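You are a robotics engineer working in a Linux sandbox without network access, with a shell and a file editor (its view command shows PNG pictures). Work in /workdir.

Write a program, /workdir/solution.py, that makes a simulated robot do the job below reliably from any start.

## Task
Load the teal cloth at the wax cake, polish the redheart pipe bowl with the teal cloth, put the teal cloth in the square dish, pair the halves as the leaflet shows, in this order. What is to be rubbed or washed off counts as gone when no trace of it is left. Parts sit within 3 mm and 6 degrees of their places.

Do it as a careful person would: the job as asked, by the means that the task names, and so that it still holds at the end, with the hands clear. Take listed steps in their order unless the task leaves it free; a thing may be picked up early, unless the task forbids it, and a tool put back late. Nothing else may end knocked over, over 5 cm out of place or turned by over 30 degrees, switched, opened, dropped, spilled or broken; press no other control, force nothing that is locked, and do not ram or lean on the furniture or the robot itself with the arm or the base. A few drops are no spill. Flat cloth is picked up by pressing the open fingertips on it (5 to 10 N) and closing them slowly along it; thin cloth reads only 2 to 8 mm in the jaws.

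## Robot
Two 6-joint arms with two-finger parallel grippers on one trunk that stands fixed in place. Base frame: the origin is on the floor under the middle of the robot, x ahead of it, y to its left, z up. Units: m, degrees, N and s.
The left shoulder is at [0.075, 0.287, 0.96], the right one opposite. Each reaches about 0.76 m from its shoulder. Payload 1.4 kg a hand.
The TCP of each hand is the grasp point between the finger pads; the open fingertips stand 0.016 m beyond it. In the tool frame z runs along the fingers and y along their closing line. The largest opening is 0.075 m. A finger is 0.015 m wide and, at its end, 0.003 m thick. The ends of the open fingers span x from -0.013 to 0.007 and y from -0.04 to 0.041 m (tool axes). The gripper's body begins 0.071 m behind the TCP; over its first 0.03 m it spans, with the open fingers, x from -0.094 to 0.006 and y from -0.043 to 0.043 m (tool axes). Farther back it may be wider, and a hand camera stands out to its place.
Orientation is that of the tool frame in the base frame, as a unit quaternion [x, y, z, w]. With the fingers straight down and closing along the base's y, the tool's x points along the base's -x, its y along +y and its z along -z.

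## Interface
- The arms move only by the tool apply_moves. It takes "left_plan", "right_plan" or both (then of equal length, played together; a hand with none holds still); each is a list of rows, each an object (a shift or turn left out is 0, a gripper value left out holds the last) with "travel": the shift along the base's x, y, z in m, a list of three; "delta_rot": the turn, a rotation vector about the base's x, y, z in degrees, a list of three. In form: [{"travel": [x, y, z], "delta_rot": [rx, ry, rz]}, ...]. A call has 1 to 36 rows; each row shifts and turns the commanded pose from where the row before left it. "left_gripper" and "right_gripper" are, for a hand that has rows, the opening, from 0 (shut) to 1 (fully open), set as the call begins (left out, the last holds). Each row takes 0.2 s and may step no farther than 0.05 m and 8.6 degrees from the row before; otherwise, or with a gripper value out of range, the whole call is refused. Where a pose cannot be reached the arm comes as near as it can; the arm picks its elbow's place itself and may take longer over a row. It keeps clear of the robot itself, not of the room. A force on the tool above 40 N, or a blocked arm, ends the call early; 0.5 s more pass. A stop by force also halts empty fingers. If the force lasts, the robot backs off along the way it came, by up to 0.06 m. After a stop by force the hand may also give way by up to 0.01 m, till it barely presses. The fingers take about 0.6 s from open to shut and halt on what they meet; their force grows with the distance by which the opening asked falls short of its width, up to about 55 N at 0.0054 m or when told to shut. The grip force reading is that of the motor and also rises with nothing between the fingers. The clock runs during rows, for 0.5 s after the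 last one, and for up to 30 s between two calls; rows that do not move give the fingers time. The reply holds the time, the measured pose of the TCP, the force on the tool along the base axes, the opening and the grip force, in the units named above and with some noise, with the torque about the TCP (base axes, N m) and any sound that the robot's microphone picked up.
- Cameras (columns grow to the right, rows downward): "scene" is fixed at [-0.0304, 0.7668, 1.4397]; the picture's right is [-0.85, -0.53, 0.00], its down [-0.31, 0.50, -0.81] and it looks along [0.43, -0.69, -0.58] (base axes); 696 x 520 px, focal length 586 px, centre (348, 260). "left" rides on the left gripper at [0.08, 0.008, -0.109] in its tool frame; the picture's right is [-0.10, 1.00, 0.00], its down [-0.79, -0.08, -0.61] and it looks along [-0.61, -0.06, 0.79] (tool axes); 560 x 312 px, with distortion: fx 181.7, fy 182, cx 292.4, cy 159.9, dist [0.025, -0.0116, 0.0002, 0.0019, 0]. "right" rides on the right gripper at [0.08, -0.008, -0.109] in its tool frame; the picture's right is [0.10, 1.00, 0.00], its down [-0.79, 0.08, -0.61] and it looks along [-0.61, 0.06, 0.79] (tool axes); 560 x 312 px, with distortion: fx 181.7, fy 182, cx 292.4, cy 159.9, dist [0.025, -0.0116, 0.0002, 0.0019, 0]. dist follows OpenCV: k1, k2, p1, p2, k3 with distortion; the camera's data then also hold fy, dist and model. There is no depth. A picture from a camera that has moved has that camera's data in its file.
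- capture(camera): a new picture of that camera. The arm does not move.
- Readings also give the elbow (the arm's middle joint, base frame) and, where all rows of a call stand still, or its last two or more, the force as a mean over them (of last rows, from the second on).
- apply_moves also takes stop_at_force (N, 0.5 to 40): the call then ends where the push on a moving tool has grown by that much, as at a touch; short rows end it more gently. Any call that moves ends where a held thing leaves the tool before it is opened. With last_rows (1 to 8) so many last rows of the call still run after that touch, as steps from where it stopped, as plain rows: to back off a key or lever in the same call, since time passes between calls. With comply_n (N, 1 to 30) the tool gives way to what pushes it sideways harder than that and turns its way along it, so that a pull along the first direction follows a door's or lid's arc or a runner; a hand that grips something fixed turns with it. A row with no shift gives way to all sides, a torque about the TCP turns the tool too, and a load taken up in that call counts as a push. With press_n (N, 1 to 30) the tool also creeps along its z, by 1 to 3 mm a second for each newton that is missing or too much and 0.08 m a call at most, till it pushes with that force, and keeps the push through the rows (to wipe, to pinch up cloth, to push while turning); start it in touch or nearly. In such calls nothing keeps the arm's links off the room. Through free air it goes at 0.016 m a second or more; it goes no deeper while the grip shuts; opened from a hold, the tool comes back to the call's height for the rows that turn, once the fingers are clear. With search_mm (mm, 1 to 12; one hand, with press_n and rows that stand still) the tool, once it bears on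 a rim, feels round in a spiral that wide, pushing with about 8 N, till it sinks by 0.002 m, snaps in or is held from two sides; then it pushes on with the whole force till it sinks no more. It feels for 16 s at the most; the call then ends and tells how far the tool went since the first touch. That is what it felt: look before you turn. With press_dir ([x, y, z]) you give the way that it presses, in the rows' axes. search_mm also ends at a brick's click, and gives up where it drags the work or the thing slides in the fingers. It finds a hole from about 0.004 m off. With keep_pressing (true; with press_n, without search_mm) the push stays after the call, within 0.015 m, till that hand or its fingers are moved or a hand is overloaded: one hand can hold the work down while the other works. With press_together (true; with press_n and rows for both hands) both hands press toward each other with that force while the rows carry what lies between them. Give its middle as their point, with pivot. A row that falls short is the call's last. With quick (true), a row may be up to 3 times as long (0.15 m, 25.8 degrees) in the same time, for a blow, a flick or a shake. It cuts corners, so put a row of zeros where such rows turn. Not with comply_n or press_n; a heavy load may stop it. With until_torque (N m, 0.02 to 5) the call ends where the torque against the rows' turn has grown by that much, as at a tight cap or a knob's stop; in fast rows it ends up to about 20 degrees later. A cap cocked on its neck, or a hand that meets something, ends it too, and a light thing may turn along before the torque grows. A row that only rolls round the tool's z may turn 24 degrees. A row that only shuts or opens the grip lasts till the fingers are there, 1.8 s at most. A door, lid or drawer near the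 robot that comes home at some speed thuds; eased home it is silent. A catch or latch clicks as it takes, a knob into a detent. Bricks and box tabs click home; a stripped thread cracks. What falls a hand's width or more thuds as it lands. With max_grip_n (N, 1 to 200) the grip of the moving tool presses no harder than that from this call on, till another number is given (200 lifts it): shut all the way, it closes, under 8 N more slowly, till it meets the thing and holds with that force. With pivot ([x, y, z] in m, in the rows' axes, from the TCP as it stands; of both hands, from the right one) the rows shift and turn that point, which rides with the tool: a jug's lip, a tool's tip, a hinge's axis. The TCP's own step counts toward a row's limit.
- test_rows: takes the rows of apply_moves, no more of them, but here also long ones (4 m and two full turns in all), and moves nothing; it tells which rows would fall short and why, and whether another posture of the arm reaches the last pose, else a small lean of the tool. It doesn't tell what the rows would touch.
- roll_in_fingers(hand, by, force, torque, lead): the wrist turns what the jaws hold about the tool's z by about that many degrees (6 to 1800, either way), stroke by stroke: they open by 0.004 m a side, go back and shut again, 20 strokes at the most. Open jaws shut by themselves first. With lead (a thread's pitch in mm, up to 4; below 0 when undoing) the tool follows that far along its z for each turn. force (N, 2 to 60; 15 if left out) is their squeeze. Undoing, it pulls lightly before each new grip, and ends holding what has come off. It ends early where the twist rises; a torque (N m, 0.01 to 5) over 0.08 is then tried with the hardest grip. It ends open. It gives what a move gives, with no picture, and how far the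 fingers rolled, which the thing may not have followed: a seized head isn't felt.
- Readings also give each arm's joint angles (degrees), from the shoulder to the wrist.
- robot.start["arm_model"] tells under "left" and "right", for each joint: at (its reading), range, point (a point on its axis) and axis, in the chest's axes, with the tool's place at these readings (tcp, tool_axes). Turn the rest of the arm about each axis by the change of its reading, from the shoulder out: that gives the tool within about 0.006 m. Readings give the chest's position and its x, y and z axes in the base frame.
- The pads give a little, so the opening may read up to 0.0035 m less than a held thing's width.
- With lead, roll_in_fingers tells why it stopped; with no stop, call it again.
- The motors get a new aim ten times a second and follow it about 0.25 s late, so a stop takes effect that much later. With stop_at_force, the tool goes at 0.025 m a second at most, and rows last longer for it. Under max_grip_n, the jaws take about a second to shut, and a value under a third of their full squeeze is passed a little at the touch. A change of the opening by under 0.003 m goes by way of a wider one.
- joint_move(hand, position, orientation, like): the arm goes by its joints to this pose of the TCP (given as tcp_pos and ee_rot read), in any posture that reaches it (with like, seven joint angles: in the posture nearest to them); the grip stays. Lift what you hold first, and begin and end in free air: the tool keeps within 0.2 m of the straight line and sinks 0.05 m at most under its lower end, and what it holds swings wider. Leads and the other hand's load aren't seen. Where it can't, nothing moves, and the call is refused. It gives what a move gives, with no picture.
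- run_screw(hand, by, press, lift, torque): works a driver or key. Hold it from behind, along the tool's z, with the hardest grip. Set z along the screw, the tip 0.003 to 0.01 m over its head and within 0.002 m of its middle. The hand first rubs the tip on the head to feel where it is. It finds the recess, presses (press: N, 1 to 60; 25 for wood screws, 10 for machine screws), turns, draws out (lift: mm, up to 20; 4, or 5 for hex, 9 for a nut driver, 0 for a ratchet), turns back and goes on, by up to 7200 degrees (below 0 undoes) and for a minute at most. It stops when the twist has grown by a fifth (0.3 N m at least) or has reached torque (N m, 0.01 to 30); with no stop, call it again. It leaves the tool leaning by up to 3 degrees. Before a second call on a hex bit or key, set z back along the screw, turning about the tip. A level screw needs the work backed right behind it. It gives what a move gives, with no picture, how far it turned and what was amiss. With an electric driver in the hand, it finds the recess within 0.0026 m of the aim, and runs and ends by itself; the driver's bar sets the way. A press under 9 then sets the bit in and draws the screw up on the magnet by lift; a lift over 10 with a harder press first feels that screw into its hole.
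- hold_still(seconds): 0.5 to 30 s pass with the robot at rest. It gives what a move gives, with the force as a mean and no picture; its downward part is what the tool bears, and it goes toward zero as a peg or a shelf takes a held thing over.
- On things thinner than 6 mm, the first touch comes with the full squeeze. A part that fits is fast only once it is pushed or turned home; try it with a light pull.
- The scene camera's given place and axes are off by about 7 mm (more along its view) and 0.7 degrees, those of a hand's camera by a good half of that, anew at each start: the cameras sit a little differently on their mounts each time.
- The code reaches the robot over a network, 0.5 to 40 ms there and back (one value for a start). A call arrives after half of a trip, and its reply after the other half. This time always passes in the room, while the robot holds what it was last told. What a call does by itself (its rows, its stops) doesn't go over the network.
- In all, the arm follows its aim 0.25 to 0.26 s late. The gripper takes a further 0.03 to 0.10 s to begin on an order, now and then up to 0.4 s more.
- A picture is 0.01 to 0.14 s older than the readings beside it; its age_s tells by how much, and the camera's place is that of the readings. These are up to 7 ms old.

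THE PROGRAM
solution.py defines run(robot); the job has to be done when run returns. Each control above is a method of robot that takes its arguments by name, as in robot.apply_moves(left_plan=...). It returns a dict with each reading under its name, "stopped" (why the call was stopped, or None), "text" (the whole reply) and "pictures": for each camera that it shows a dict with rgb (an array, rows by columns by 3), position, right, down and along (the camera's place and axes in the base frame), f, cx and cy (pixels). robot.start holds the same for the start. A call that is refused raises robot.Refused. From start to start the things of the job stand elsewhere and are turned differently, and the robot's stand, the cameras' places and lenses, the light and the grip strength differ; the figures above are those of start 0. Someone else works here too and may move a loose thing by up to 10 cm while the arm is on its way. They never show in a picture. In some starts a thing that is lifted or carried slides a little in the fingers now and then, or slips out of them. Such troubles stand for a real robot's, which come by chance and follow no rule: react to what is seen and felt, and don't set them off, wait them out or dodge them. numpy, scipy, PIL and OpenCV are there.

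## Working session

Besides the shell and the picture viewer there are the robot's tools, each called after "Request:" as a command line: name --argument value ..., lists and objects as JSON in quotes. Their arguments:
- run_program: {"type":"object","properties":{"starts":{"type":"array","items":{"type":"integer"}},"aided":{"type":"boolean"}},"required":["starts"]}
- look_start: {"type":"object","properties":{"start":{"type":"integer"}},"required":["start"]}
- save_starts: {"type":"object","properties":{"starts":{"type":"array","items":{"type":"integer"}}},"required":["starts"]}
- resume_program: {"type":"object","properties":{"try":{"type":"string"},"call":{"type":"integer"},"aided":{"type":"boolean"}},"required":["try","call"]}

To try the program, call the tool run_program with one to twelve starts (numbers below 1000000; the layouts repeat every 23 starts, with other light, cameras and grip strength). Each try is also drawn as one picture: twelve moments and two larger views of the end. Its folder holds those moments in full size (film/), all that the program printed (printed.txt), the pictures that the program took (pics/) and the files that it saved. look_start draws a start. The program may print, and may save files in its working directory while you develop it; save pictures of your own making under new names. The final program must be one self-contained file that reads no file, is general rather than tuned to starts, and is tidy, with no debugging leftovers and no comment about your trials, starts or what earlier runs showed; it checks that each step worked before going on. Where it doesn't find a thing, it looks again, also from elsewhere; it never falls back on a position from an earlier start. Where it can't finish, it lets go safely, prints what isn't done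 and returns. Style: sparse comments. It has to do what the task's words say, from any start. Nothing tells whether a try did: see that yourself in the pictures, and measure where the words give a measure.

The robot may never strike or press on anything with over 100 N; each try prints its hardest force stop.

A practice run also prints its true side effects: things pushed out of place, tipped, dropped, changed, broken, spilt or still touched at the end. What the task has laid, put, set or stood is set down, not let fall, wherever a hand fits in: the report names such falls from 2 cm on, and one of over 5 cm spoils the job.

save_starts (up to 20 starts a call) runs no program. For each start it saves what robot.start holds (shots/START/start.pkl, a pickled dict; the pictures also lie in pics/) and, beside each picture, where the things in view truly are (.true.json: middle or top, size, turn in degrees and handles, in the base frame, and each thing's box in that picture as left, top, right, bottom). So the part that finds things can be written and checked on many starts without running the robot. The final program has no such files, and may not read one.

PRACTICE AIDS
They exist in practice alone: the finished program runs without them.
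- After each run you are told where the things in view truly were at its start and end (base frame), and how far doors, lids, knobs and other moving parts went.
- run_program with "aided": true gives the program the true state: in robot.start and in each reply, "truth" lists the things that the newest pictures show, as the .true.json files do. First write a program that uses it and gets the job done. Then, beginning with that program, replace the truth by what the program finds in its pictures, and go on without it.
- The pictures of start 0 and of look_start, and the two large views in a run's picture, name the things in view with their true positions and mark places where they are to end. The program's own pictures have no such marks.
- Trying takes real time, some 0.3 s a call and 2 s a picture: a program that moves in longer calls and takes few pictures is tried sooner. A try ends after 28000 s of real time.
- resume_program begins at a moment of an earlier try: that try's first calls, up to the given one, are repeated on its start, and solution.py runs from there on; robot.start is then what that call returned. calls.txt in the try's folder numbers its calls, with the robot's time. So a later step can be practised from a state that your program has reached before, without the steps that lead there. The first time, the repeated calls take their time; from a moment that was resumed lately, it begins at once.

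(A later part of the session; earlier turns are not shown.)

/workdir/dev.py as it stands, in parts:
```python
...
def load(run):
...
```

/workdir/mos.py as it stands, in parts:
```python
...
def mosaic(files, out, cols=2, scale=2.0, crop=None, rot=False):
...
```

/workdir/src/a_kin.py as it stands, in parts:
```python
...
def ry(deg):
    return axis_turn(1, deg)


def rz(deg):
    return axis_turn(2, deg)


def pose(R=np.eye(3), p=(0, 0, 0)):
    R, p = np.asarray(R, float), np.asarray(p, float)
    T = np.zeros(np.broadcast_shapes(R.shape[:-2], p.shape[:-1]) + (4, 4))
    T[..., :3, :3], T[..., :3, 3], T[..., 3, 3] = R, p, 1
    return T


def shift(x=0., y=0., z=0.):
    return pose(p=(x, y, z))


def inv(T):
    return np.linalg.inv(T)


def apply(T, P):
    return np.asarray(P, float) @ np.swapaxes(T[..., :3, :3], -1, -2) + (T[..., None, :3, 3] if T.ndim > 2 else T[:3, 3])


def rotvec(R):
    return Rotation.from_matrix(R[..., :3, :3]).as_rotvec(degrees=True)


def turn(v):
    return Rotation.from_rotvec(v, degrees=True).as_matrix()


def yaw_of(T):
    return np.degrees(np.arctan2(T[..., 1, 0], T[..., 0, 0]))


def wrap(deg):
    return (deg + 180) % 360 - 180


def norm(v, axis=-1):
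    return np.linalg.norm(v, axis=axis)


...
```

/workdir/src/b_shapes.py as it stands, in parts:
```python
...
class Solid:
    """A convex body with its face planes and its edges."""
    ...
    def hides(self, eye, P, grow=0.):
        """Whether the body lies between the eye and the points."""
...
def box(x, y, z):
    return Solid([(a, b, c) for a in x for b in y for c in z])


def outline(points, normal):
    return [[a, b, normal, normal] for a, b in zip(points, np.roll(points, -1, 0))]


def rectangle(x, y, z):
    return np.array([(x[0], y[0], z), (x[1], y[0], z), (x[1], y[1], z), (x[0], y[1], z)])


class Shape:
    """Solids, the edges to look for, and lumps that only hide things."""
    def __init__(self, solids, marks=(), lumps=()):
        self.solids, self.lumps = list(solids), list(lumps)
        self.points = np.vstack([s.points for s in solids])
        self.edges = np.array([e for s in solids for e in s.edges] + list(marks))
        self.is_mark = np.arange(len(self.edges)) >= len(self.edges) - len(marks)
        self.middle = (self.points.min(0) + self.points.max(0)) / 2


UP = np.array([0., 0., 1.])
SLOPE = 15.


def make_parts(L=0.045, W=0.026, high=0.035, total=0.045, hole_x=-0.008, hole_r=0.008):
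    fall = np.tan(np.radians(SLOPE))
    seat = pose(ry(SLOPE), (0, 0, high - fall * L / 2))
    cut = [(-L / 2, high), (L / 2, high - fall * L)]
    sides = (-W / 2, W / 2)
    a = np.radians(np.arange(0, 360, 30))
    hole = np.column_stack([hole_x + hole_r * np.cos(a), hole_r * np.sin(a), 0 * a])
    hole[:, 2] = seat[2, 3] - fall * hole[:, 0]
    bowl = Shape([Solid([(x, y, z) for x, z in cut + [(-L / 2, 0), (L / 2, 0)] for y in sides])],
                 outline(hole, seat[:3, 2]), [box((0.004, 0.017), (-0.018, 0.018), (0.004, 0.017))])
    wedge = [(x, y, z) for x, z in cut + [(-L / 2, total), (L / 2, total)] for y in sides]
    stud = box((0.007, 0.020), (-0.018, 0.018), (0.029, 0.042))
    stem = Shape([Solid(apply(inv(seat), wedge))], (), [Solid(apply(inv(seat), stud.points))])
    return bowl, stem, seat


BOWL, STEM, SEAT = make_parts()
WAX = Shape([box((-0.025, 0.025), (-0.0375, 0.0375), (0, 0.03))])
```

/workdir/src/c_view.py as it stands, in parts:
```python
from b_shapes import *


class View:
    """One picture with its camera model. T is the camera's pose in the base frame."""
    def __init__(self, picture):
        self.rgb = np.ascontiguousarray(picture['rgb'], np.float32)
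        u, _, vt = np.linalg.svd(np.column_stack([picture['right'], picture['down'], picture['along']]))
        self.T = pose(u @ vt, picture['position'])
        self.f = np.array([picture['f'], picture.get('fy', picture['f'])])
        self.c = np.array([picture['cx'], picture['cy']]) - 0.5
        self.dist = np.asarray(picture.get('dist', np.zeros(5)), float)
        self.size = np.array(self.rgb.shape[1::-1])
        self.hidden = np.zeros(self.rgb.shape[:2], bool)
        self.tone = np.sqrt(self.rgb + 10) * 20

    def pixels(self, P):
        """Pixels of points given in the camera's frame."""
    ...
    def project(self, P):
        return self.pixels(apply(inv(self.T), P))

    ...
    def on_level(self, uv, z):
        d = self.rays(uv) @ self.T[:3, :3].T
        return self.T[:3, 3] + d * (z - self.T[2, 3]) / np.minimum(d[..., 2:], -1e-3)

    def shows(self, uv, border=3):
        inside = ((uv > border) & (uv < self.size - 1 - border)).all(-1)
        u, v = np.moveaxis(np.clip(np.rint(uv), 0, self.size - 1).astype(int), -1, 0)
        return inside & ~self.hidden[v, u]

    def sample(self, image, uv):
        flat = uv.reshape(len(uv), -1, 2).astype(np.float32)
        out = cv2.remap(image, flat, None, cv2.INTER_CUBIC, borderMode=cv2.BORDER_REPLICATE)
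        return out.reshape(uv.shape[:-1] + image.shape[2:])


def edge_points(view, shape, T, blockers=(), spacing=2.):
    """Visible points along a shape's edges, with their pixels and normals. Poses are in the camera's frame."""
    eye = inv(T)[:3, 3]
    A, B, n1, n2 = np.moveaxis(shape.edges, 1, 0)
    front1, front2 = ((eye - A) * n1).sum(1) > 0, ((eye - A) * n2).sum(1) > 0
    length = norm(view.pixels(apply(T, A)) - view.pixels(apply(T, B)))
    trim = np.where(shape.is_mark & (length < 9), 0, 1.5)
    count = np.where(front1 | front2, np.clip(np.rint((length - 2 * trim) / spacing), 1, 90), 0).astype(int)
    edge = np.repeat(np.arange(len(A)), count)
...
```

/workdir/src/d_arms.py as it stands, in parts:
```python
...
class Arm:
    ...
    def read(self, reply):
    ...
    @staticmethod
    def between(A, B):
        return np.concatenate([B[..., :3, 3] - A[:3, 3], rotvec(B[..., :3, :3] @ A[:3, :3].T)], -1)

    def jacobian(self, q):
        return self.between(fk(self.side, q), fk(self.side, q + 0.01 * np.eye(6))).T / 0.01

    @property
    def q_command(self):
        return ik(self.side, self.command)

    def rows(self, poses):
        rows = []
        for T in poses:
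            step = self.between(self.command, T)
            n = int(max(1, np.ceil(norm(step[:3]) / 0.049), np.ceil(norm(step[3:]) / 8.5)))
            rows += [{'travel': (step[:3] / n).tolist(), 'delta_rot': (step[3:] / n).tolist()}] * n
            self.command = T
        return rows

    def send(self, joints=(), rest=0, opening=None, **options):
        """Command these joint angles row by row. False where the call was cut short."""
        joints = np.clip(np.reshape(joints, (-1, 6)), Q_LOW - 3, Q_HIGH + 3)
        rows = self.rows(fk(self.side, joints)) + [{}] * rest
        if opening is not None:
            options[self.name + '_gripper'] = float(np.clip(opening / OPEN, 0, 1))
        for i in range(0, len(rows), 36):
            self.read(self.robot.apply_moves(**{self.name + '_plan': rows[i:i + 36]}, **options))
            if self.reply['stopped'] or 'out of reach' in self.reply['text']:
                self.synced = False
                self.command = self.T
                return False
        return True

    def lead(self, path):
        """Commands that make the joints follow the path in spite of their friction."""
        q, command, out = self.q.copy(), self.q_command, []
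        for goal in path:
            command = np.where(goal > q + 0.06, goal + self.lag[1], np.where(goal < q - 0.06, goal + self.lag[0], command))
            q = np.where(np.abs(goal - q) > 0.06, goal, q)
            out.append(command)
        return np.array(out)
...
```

View /workdir/v/a.jpg

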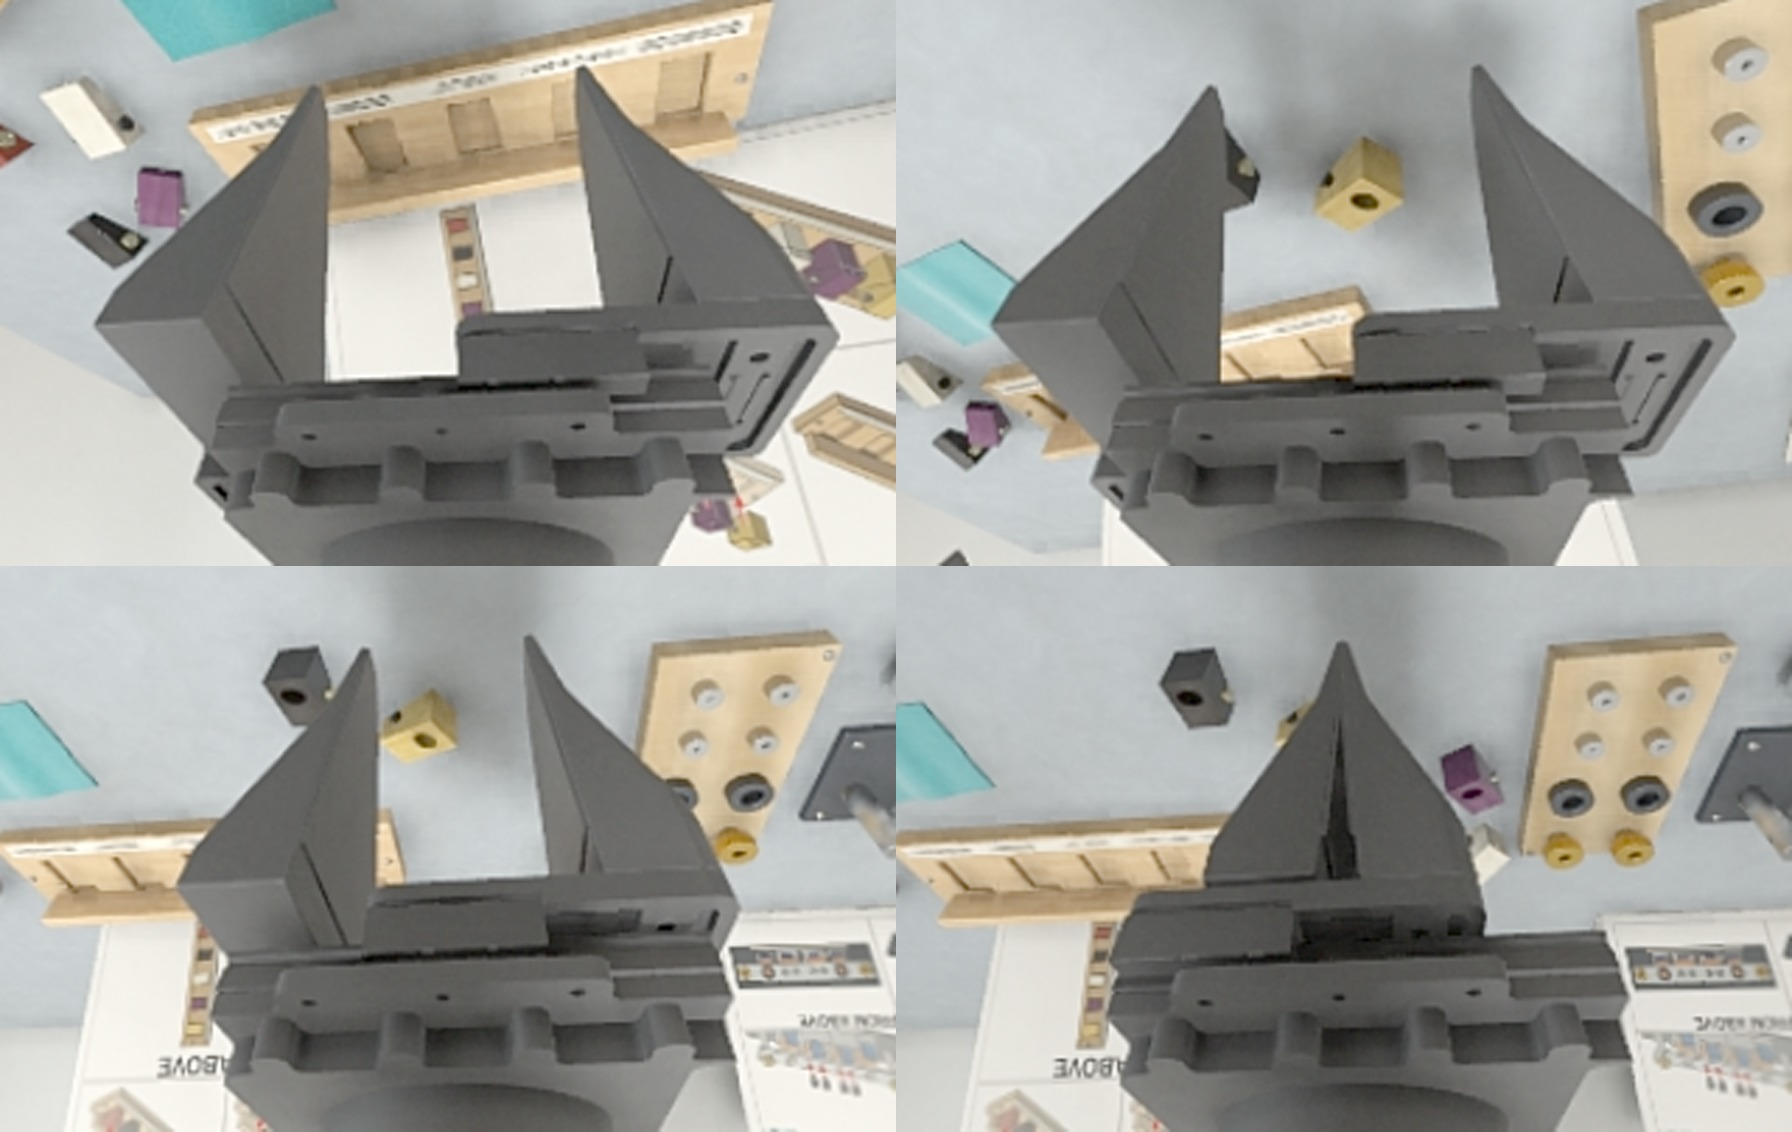

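```bash
cd /workdir && python3 - <<'E'
s=open('src/b_shapes.py').read()
i=s.index("UP = np.array")
s=s[:i]+'''UP = np.array([0., 0., 1.])
SLOPE = 15.


def make_parts(L=0.045, W=0.026, high=0.035, total=0.045, hole_x=-0.008, hole_r=0.008, slope=15.):
    fall = np.tan(np.radians(slope))
    seat = pose(ry(slope), (0, 0, high - fall * L / 2))
    cut = [(-L / 2, high), (L / 2, high - fall * L)]
    sides = (-W / 2, W / 2)
    a = np.radians(np.arange(0, 360, 30))
    hole = np.column_stack([hole_x + hole_r * np.cos(a), hole_r * np.sin(a), 0 * a])
    hole[:, 2] = seat[2, 3] - fall * hole[:, 0]
    bowl = Shape([Solid([(x, y, z) for x, z in cut + [(-L / 2, 0), (L / 2, 0)] for y in sides])],
                 outline(hole, seat[:3, 2]), [box((0.004, 0.017), (-0.018, 0.018), (0.004, 0.017))])
    wedge = [(x, y, z) for x, z in cut + [(-L / 2, total), (L / 2, total)] for y in sides]
    stud = box((0.007, 0.020), (-0.018, 0.018), (0.029, 0.042))
    stem = Shape([Solid(apply(inv(seat), wedge))], (), [Solid(apply(inv(seat), stud.points))])
    return bowl, stem, seat


def make_rack(front=-0.0468, back=0.0361, half=0.1618, top=0.0132, rail_front=0.0256, rail_back=0.0356, rail_half=0.1489,
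              rail_top=0.0364, label_front=-0.0418, label_back=-0.0301, label_half=0.1542, long=0.0224, wide=0.0137,
              pitch=0.0616, depth=0.004):
    marks = outline(rectangle((label_front, label_back), (-label_half, label_half), top), UP)
    for k in range(-2, 3):
        rim = rectangle((-long, long), (k * pitch - wide, k * pitch + wide), top)
        marks += outline(rim, UP)
        floor = rim - depth * UP
        marks += [[floor[0], floor[1], *[(0, 1, -0.3)] * 2], [floor[2], floor[3], *[(0, -1, -0.3)] * 2]]
    solids = [box((front, back), (-half, half), (0, top)), box((rail_front, rail_back), (-rail_half, rail_half), (top, rail_top))]
    return Shape(solids, marks), [shift(0, k * pitch, top - depth) for k in (2, 1, 0, -1, -2)]


def make_finger(t0=0.0015, z0=0.017, t1=0.004, t2=0.0075, t3=0.0185, t4=0.0225, z4=-0.060, x0=-0.003, x1=-0.016, x2=-0.032, x3=-0.055, i2=0.0005, i3=0.002):
    """The finger on the tool's +y side, measured from its pad: outer near edge and inner far edge."""
    near = [(0.006, t0, z0), (0.006, t1, 0.), (0.006, t2, -0.018), (0.006, t3, -0.048), (0.006, t4, z4)]
    far = [(x0, 0, z0 + 0.001), (x1, 0, 0.005), (x2, i2, -0.012), (x3, i3, -0.030)]
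    return np.array(near), np.array(far)


BOWL, STEM, SEAT = make_parts()
RACK, POCKETS = make_rack()
WAX = Shape([box((-0.025, 0.025), (-0.0375, 0.0375), (0, 0.03))])
'''
s=s.replace("self.points = np.vstack([s.points for s in solids])\n        self.edges = np.array([e for s in solids for e in s.edges] + list(marks))","self.edges = np.array([e for s in solids for e in s.edges] + list(marks), float)\n        self.points = np.unique(self.edges[:, :2].reshape(-1, 3), axis=0) if not solids else np.vstack([s.points for s in solids])")
open('src/b_shapes.py','w').write(s)
s=open('src/c_view.py').read()
i=s.index("def edge_points")
s=s[:i].replace("        self.tone = np.sqrt(self.rgb + 10) * 20\n","")+'''def between(A, B):
    """Shift and turn (degrees) that take pose A to pose B, in base axes."""
    return np.concatenate([B[..., :3, 3] - A[..., :3, 3], rotvec(B[..., :3, :3] @ np.swapaxes(A[..., :3, :3], -1, -2))], -1)


def nudged(T, d):
    return pose(turn(d[3:]) @ T[:3, :3], T[:3, 3] + d[:3])


def spread(mm, deg):
    return np.diag(np.r_[np.broadcast_to(mm, 3) / 1000, np.broadcast_to(deg, 3)] ** 2)


class Body:
    """A shape at a pose, with the covariance of that pose and how well the last fit bore it out."""

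    def __init__(self, shape, T, cov=None):
        self.shape, self.T, self.cov = shape, T, spread(0.01, 0.01) if cov is None else cov
        self.seen, self.support = 0, 0.


def edge_points(view, body, blockers=()):
    """Visible points along a body's edges, with their pixels, their normals and the edge of each."""
    shape, T = body.shape, inv(view.T) @ body.T
    eye = inv(T)[:3, 3]
    A, B, n1, n2 = np.moveaxis(shape.edges, 1, 0)
    front1, front2 = ((eye - A) * n1).sum(1) > 0, ((eye - A) * n2).sum(1) > 0
    length = norm(view.pixels(apply(T, A)) - view.pixels(apply(T, B)))
    trim = np.where(shape.is_mark & (length < 9), 0, 1.5)
    count = np.where(front1 | front2, np.clip(np.rint((length - 2 * trim) / 2), 1, 60), 0).astype(int)
    edge = np.repeat(np.arange(len(A)), count)
    s = (np.arange(len(edge)) - np.repeat(np.cumsum(count) - count, count) + 0.5) / count[edge]
    s = 0.5 + (s - 0.5) * np.maximum(1 - 2 * trim / np.maximum(length, 1e-3), 0)[edge]
    X = A[edge] + s[:, None] * (B - A)[edge]
    P = apply(T, X)
    uv = view.pixels(P)
    along = view.pixels(apply(T, X + 1e-3 * (B - A)[edge])) - uv
    along /= norm(along)[:, None] + 1e-12
    keep = view.shows(uv) & (P[:, 2] > 0.02)
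    for solid in shape.lumps:
        keep &= ~solid.hides(eye, X)
    for solid in shape.solids if len(shape.solids) > 1 else ():
        keep &= ~solid.hides(eye, X, -2e-4)
    for other in blockers:
        if other is not body:
            back = inv(other.T) @ body.T
            for solid in other.shape.solids + other.shape.lumps:
                keep &= ~solid.hides(apply(back, eye), apply(back, X), -2e-4)
    rim = (front1 != front2)[edge]
    X, uv, along, edge, rim = X[keep], uv[keep], along[keep], edge[keep], rim[keep]
    i, j = cKDTree(uv).query_pairs(2.4, output_type='ndarray').T
    clash = (edge[i] != edge[j]) & (np.abs((along[i] * along[j]).sum(1)) > 0.93)
    keep = ~np.isin(np.arange(len(uv)), np.r_[i[clash], j[clash]]) | rim | (trim == 0)[edge]
    return X[keep], uv[keep], np.column_stack([-along[:, 1], along[:, 0]])[keep], edge[keep]


def find_steps(view, uv, normal, edge, reach):
    """Offset along each normal to the colour step nearby, and that step's strength."""
    t = np.arange(-np.ceil(reach) - 3, np.ceil(reach) + 3.01, 0.5)
    along = np.column_stack([normal[:, 1], -normal[:, 0]])
    grid = uv[:, None, None] + t[:, None, None] * normal[:, None, None] + np.array([-0.6, 0.6])[:, None] * along[:, None, None]
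    profile = view.sample(view.rgb, grid).mean(2)
    index = np.arange(len(uv))
    for step in (-1, 1):
        mate = np.clip(index + step, 0, len(uv) - 1)
        profile = 0.7 * profile + 0.3 * profile[np.where(edge[mate] == edge, mate, index)]
    g = norm(ndimage.gaussian_filter1d(profile, 1.3, axis=1, order=1, mode='nearest')) * 2
    contrast = g * 10 / np.sqrt(profile.mean(2).clip(0) + 15)
    peak = np.zeros(g.shape, bool)
    peak[:, 1:-1] = (g[:, 1:-1] >= g[:, :-2]) & (g[:, 1:-1] > g[:, 2:])
    score = np.where(peak & (np.abs(t) <= reach), contrast / (contrast + 12) * np.exp(-0.5 * (t / reach) ** 2), 0)
    k = np.clip(score.argmax(1), 1, len(t) - 2)
    a, b, c = g[index, k - 1], g[index, k], g[index, k + 1]
    offset = t[k] + 0.25 * np.clip((c - a) / np.maximum(2 * b - a - c, 1e-6), -1, 1)
    return offset, np.where(score.max(1) > 0, contrast[index, k], 0)


def match(view, body, blockers, reach):
    X, uv, normal, edge = edge_points(view, body, blockers)
    if len(X) < 3:
        return X[:0], uv[:0], normal[:0], edge[:0], np.zeros(0)
    offset, strength = find_steps(view, uv, normal, edge, reach)
    return X, uv + offset[:, None] * normal, normal, edge, strength ** 2 / (strength ** 2 + 36)


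def pulls(view, body, X, target, normal):
    """Pixel misses along the normals, and how they change as the points move."""
    P = apply(body.T, X)
    uv = view.project(P + 1e-5 * np.eye(4, 3, -1)[:, None])
    return P, ((target - uv[0]) * normal).sum(1), ((uv[1:] - uv[0]) * normal).sum(2).T * 1e5


def lever(P, g, T):
    return np.hstack([g, np.radians(np.cross(P - T[:3, 3], g))])


def fit(view, bodies, sway=None, blockers=(), reaches=(4, 2.5, 2)):
    """Moves the bodies, and the camera within its covariance sway, until their edges lie on the picture's."""
    camera = Body(None, view.T, sway)
    movers = [camera] + list(bodies)
    first = [m.T for m in movers]
    prior = block_diag(*[inv(m.cov) for m in movers])
    for reach in reaches:
        found = [match(view, b, blockers, reach) for b in bodies]
        for scale in (reach * 0.7, reach * 0.5, reach * 0.4):
            H = prior.copy()
            drive = prior @ np.concatenate([between(m.T, T) for m, T in zip(movers, first)])
            for k, (body, (X, target, normal, edge, trust)) in enumerate(zip(bodies, found), 1):
                body.seen, body.support = len(X), 0.
                if len(X):
                    P, miss, g = pulls(view, body, X, target, normal)
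                    w = trust / (1 + (miss / scale) ** 2) ** 2
                    body.support = (trust / (1 + (miss / 0.9) ** 4)).mean()
                    w /= 0.4 ** 2 + np.bincount(edge, w)[edge] * 0.15 ** 2
                    J = np.hstack([-lever(P, g, view.T), lever(P, g, body.T)])
                    at = np.r_[0:6, 6 * k:6 * k + 6]
                    H[np.ix_(at, at)] += J.T @ (J * w[:, None])
                    drive[at] += J.T @ (w * miss)
            cov = inv(H)
            for m, d in zip(movers, (cov @ drive).reshape(-1, 6)):
                m.T = nudged(m.T, d)
            view.T = camera.T
    for k, m in enumerate(movers):
        m.cov = cov[6 * k:6 * k + 6, 6 * k:6 * k + 6]
    return camera.cov
'''
s=s.replace("from b_shapes import *\n","from b_shapes import *\nfrom scipy.linalg import block_diag\nfrom scipy.spatial import cKDTree\n")
open('src/c_view.py','w').write(s)
E
cat > vis.py <<'E'
from exp import *
import json,cv2,glob,mos,truth as TR
def V(f):
    f=f[:-4] if f.endswith('.png') else f
    j=json.load(open(f+'.json')); j['rgb']=cv2.imread(f+'.png')[...,::-1]; v=View(j); v.file=f; return v
def dark_mask(v):
    d=(v.rgb.max(2)<62).astype(np.uint8); d[:128]=0
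    d=cv2.morphologyEx(d,cv2.MORPH_CLOSE,np.ones((3,3)))
    n,l=cv2.connectedComponents(d); m=np.isin(l,[k for k in np.unique(l[-3:,240:340]) if k])
    m=ndimage.binary_fill_holes(m); m[235:,190:400]=True
    return ndimage.binary_dilation(m,iterations=3)
def tpose(t):
    n=t['name']; c=np.array(t['centre'])
    if 'stem' in n: return pose(rz(t['yaw']),(c[0],c[1],.74))@shift(STEM_OFF)
    return pose(rz(t['yaw']),(c[0],c[1],.74))
STEM_OFF=0.
def draw(v,bodies,scale=3,crop=None,blockers=(),rot=True,gamma=.8):
    im=cv2.resize((255*(v.rgb[...,::-1]/255)**gamma).astype(np.uint8),None,fx=scale,fy=scale,interpolation=cv2.INTER_CUBIC)
    for b in bodies:
        X,uv,n,e=edge_points(v,b,blockers)
        for p in uv: cv2.circle(im,tuple(np.rint(((p+.5)*scale-.5)*8).astype(int).tolist()),6,(0,255,0) if b.support>.5 else (0,0,255),-1,cv2.LINE_AA,3)
    if crop is not None:
        c=(np.array(crop)*scale).astype(int).clip(0); im=im[c[1]:c[3],c[0]:c[2]]
    return np.ascontiguousarray(im[::-1,::-1]) if rot else im
def save(ims,cols): mos.mosaic(ims,'v/a.jpg',cols,1)
E
cat > t9.py <<'E'
from vis import *
T,_=TR.load(0)
ims=[]
for f in ['004_start0/pics/065_left','003_start0/pics/007_left','004_start0/pics/058_left','004_start0/pics/079_right','004_start0/pics/069_right','004_start0/pics/078_left']:
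    v=V('runs/'+f); v.hidden=dark_mask(v)
    bs=[Body(BOWL if 'bowl' in n else STEM if 'stem' in n else WAX,tpose(t)) for n,t in T.items() if 'pipe' in n or 'wax' in n]+[Body(RACK,pose(rz(-.9),(.584,.1037,.74)))]
    ims.append(draw(v,bs,1.6))
save(ims,2)
E
python3 t9.py
```

```text
(no output)
```

View /workdir/v/a.jpg

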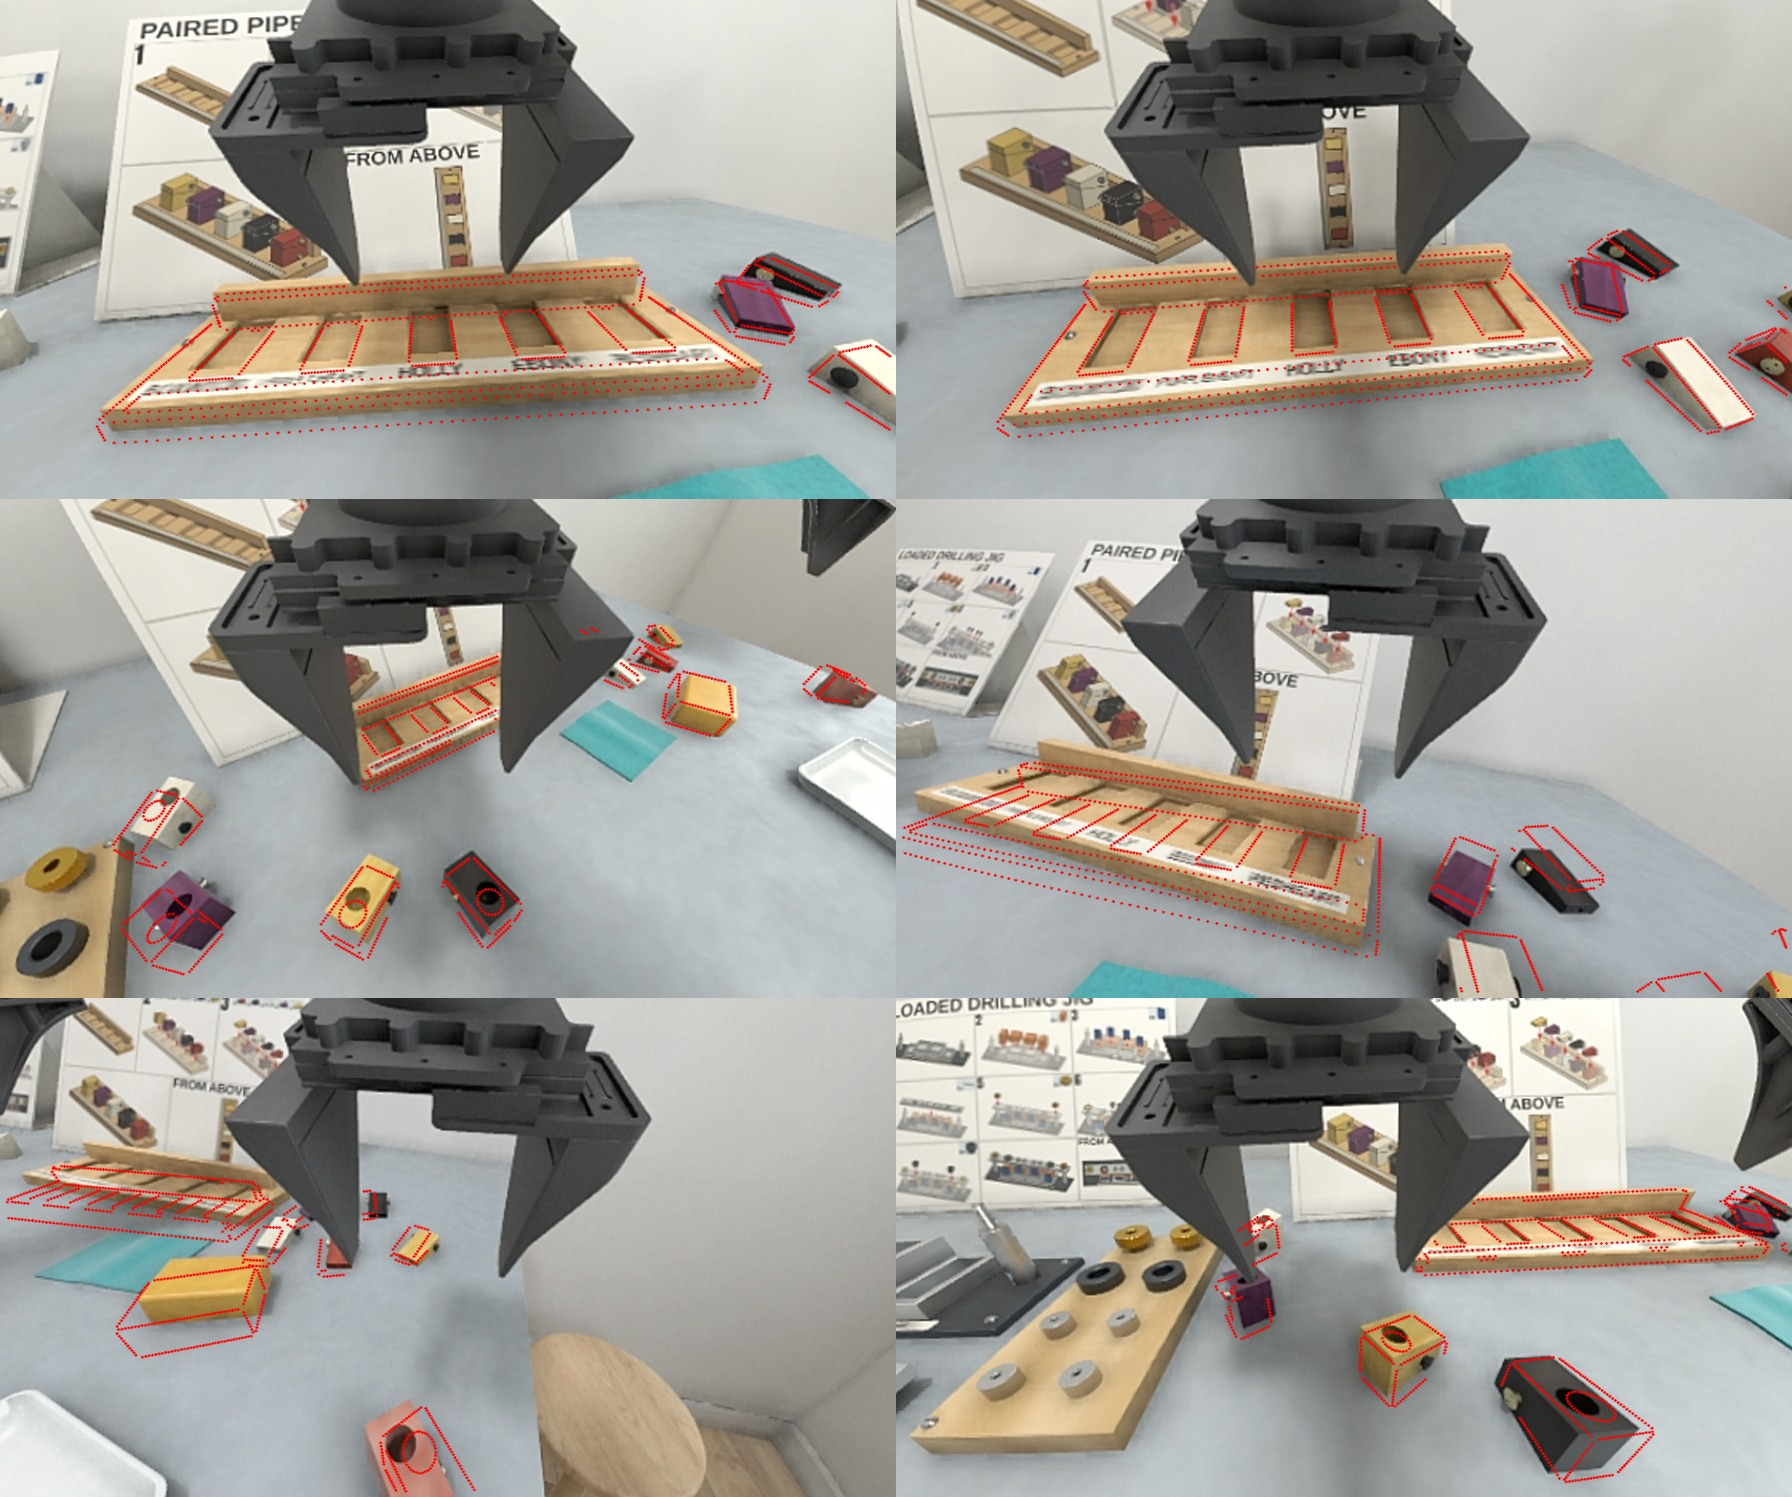

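```bash
cd /workdir && cat >> src/c_view.py <<'E'


def ramp(x, zero, one):
    return np.clip((x - zero) / (one - zero), 0, 1)


def colour_maps(view):
    """How much each pixel looks like each material, judged against the table's own colour."""
    log = np.log(cv2.GaussianBlur(view.rgb, (0, 0), 0.6) + 6)
    tint = np.dstack([log[..., 0] - log[..., 1], log[..., 2] - log[..., 1], log.mean(2)])
    uv = np.stack(np.meshgrid(np.arange(2, view.size[0], 5), np.arange(2, view.size[1], 5)), -1).reshape(-1, 2)
    x, y, _ = view.on_level(uv, TABLE).T
    samples = tint[uv[:, 1], uv[:, 0]]
    plain = view.shows(uv) & (norm(samples[:, :2]) < 0.3) & (samples[:, 2] > 4.1)
    near = plain & (x > 0.22) & (x < 0.7) & (y > -0.35) & (y < 0.5)
    samples = samples[near if near.sum() > 200 else plain if plain.any() else slice(None)]
    blueness = samples[:, 1] - samples[:, 0]
    a, b, light = np.moveaxis(tint - np.median(samples[blueness >= np.median(blueness)], 0), -1, 0)
    hue, vivid = np.degrees(np.arctan2(b, a)), np.hypot(a, b)

    def hued(middle, width, least):
        return ramp(np.abs(wrap(hue - middle)), width + 8, width) * ramp(vivid, 0.55 * least, least)

    view.tint = a, b, light
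    view.maps = {
        'table': ramp(vivid, 0.13, 0.07) * ramp(light, -1.1, -0.8),
        'wood': hued(-64, 14, 0.4),
        'pale': ramp(vivid, 0.36, 0.26) * ramp(0.55 * a - 0.83 * b, 0.05, 0.11) * ramp(light, -0.85, -0.6),
        'dark': ramp(light, -0.75, -1.15) * ramp(vivid, 0.45, 0.3),
        'purple': hued(34, 22, 0.33),
        'red': hued(-18, 16, 0.36),
        'teal': hued(180, 30, 0.4)}


MATERIAL = {'boxwood': 'wood', 'purpleheart': 'purple', 'holly': 'pale', 'ebony': 'dark', 'redheart': 'red'}
E
cat >> vis.py <<'E'
def probes(v,b,mat):
    rng=np.random.default_rng(0); out=[]
    for s in b.shape.solids:
        w=rng.dirichlet(np.ones(len(s.points))*.35,120 if b.shape is RACK or len(b.shape.edges)>60 else 25); out.append(apply(b.T,w@s.points))
    return np.vstack(out)
def coarse(v,bs,mats,sig=(4,4),seed=0):
    rng=np.random.default_rng(seed); colour_maps(v)
    names=list(v.maps); P=[probes(v,b,m) for b,m in zip(bs,mats)]; M=np.concatenate([[names.index(m)]*len(p) for p,m in zip(P,mats)]); P=np.vstack(P)
    ok=apply(inv(v.T),P)[:,2]>.05; P,M=P[ok],M[ok]
    W=1/norm(P-v.T[:3,3])
    mean=np.zeros(6); S=np.diag([sig[0]/1000]*3+[sig[1]]*3)**2; C=S.copy()
    for blur in (5,4,3,2,2,1.5,1,1,1,1):
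        st=np.stack([cv2.GaussianBlur(np.where(v.hidden,.4,v.maps[n]).astype(np.float32),(0,0),blur) for n in names]); st=np.pad(st,((0,0),(1,1),(1,1)),constant_values=.4)
        d=rng.multivariate_normal(mean,C,500); T=pose(turn(d[:,3:])@v.T[:3,:3],v.T[:3,3]+d[:,:3])
        uv=np.clip(np.rint(v.pixels(apply(inv(T),P)))+1,0,v.size+1).astype(int)
        sc=st[M,uv[...,1],uv[...,0]]@W/W.sum()-.002*(d**2/np.diag(S)).sum(1)
        e=d[np.argsort(-sc)[:40]]; mean=e.mean(0); C=np.cov(e.T)*1.3+C*.15
    v.T=nudged(v.T,mean)
def mat(n): return 'wood' if 'pipe' not in n else MATERIAL[n.split()[0]]
E
cat > t9.py <<'E'
from vis import *
T,_=TR.load(0)
ims=[]
for f in ['004_start0/pics/065_left','003_start0/pics/007_left','004_start0/pics/058_left','004_start0/pics/079_right','004_start0/pics/069_right','004_start0/pics/078_left']:
    v=V('runs/'+f); v.hidden=dark_mask(v); T0=v.T
    ns=[n for n in T if 'pipe' in n or 'wax' in n]
    bs=[Body(BOWL if 'bowl' in n else STEM if 'stem' in n else WAX,tpose(T[n]),spread([1,1,.01],[.01,.01,.5])) for n in ns]+[Body(RACK,pose(rz(-.9),(.584,.1037,.74)),spread([8,8,.01],[.01,.01,2]))]
    coarse(v,bs,[mat(n) for n in ns]+['wood'])
    fit(v,bs,spread(5,2),bs,(6,5,4,3,2,2))
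    print(between(T0,v.T)*[1e3,1e3,1e3,1,1,1],bs[-1].T[:2,3]*1000,yaw_of(bs[-1].T),[round(b.support,2) for b in bs])
    ims.append(draw(v,bs,1.6,blockers=bs))
save(ims,2)
E
time python3 t9.py
```

```text
[-4.94  4.44  0.03 -0.47  1.26  0.79] [582.65 109.19] 0.16438255383066275 [0.0, 0.0, 0.0, 0.0, 0.0, np.float64(0.85), np.float64(0.52), np.float64(0.86), 0.0, np.float64(0.9), 0.0, np.float64(0.57)]
[3.25 3.48 7.18 0.56 2.45 0.79] [586.33 108.59] -0.5297507870083595 [0.0, 0.0, 0.0, np.float64(0.98), 0.0, np.float64(0.79), 0.0, np.float64(0.93), 0.0, np.float64(0.78), np.float64(0.9), np.float64(0.57)]
[-2.71  1.66  6.58  0.4   1.38  1.81] [581.27 108.22] -2.8048861583534643 [np.float64(0.67), np.float64(0.71), np.float64(0.84), np.float64(0.93), np.float64(0.92), 0.0, np.float64(0.85), np.float64(0.94), np.float64(0.91), np.float64(0.07), np.float64(0.96), np.float64(0.55)]
[-7.34 -0.88  2.14 -3.99 -1.17  3.37] [585.83 110.76] -0.20216143001694423 [0.0, 0.0, 0.0, np.float64(0.91), 0.0, np.float64(0.79), np.float64(0.62), np.float64(0.95), 0.0, np.float64(0.77), 0.0, np.float64(0.62)]
[-9.08 -8.16  6.8  -2.88 -1.05  4.68] [585.19 108.71] 0.9779036685421444 [np.float64(0.67), np.float64(0.77), 0.0, np.float64(0.92), 0.0, np.float64(0.63), np.float64(0.48), np.float64(0.85), 0.0, np.float64(0.97), np.float64(0.71), np.float64(0.65)]
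[-6.19  1.32  4.73 -0.83  1.64  1.96] [584.11  99.66] 1.0470381549185743 [0.0, 0.0, np.float64(0.41), 0.0, np.float64(0.85), np.float64(0.87), np.float64(0.48), 0.0, np.float64(0.93), np.float64(0.96), 0.0, np.float64(0.52)]
real	0m3.134s
user	0m3.018s
sys	0m0.295s
```

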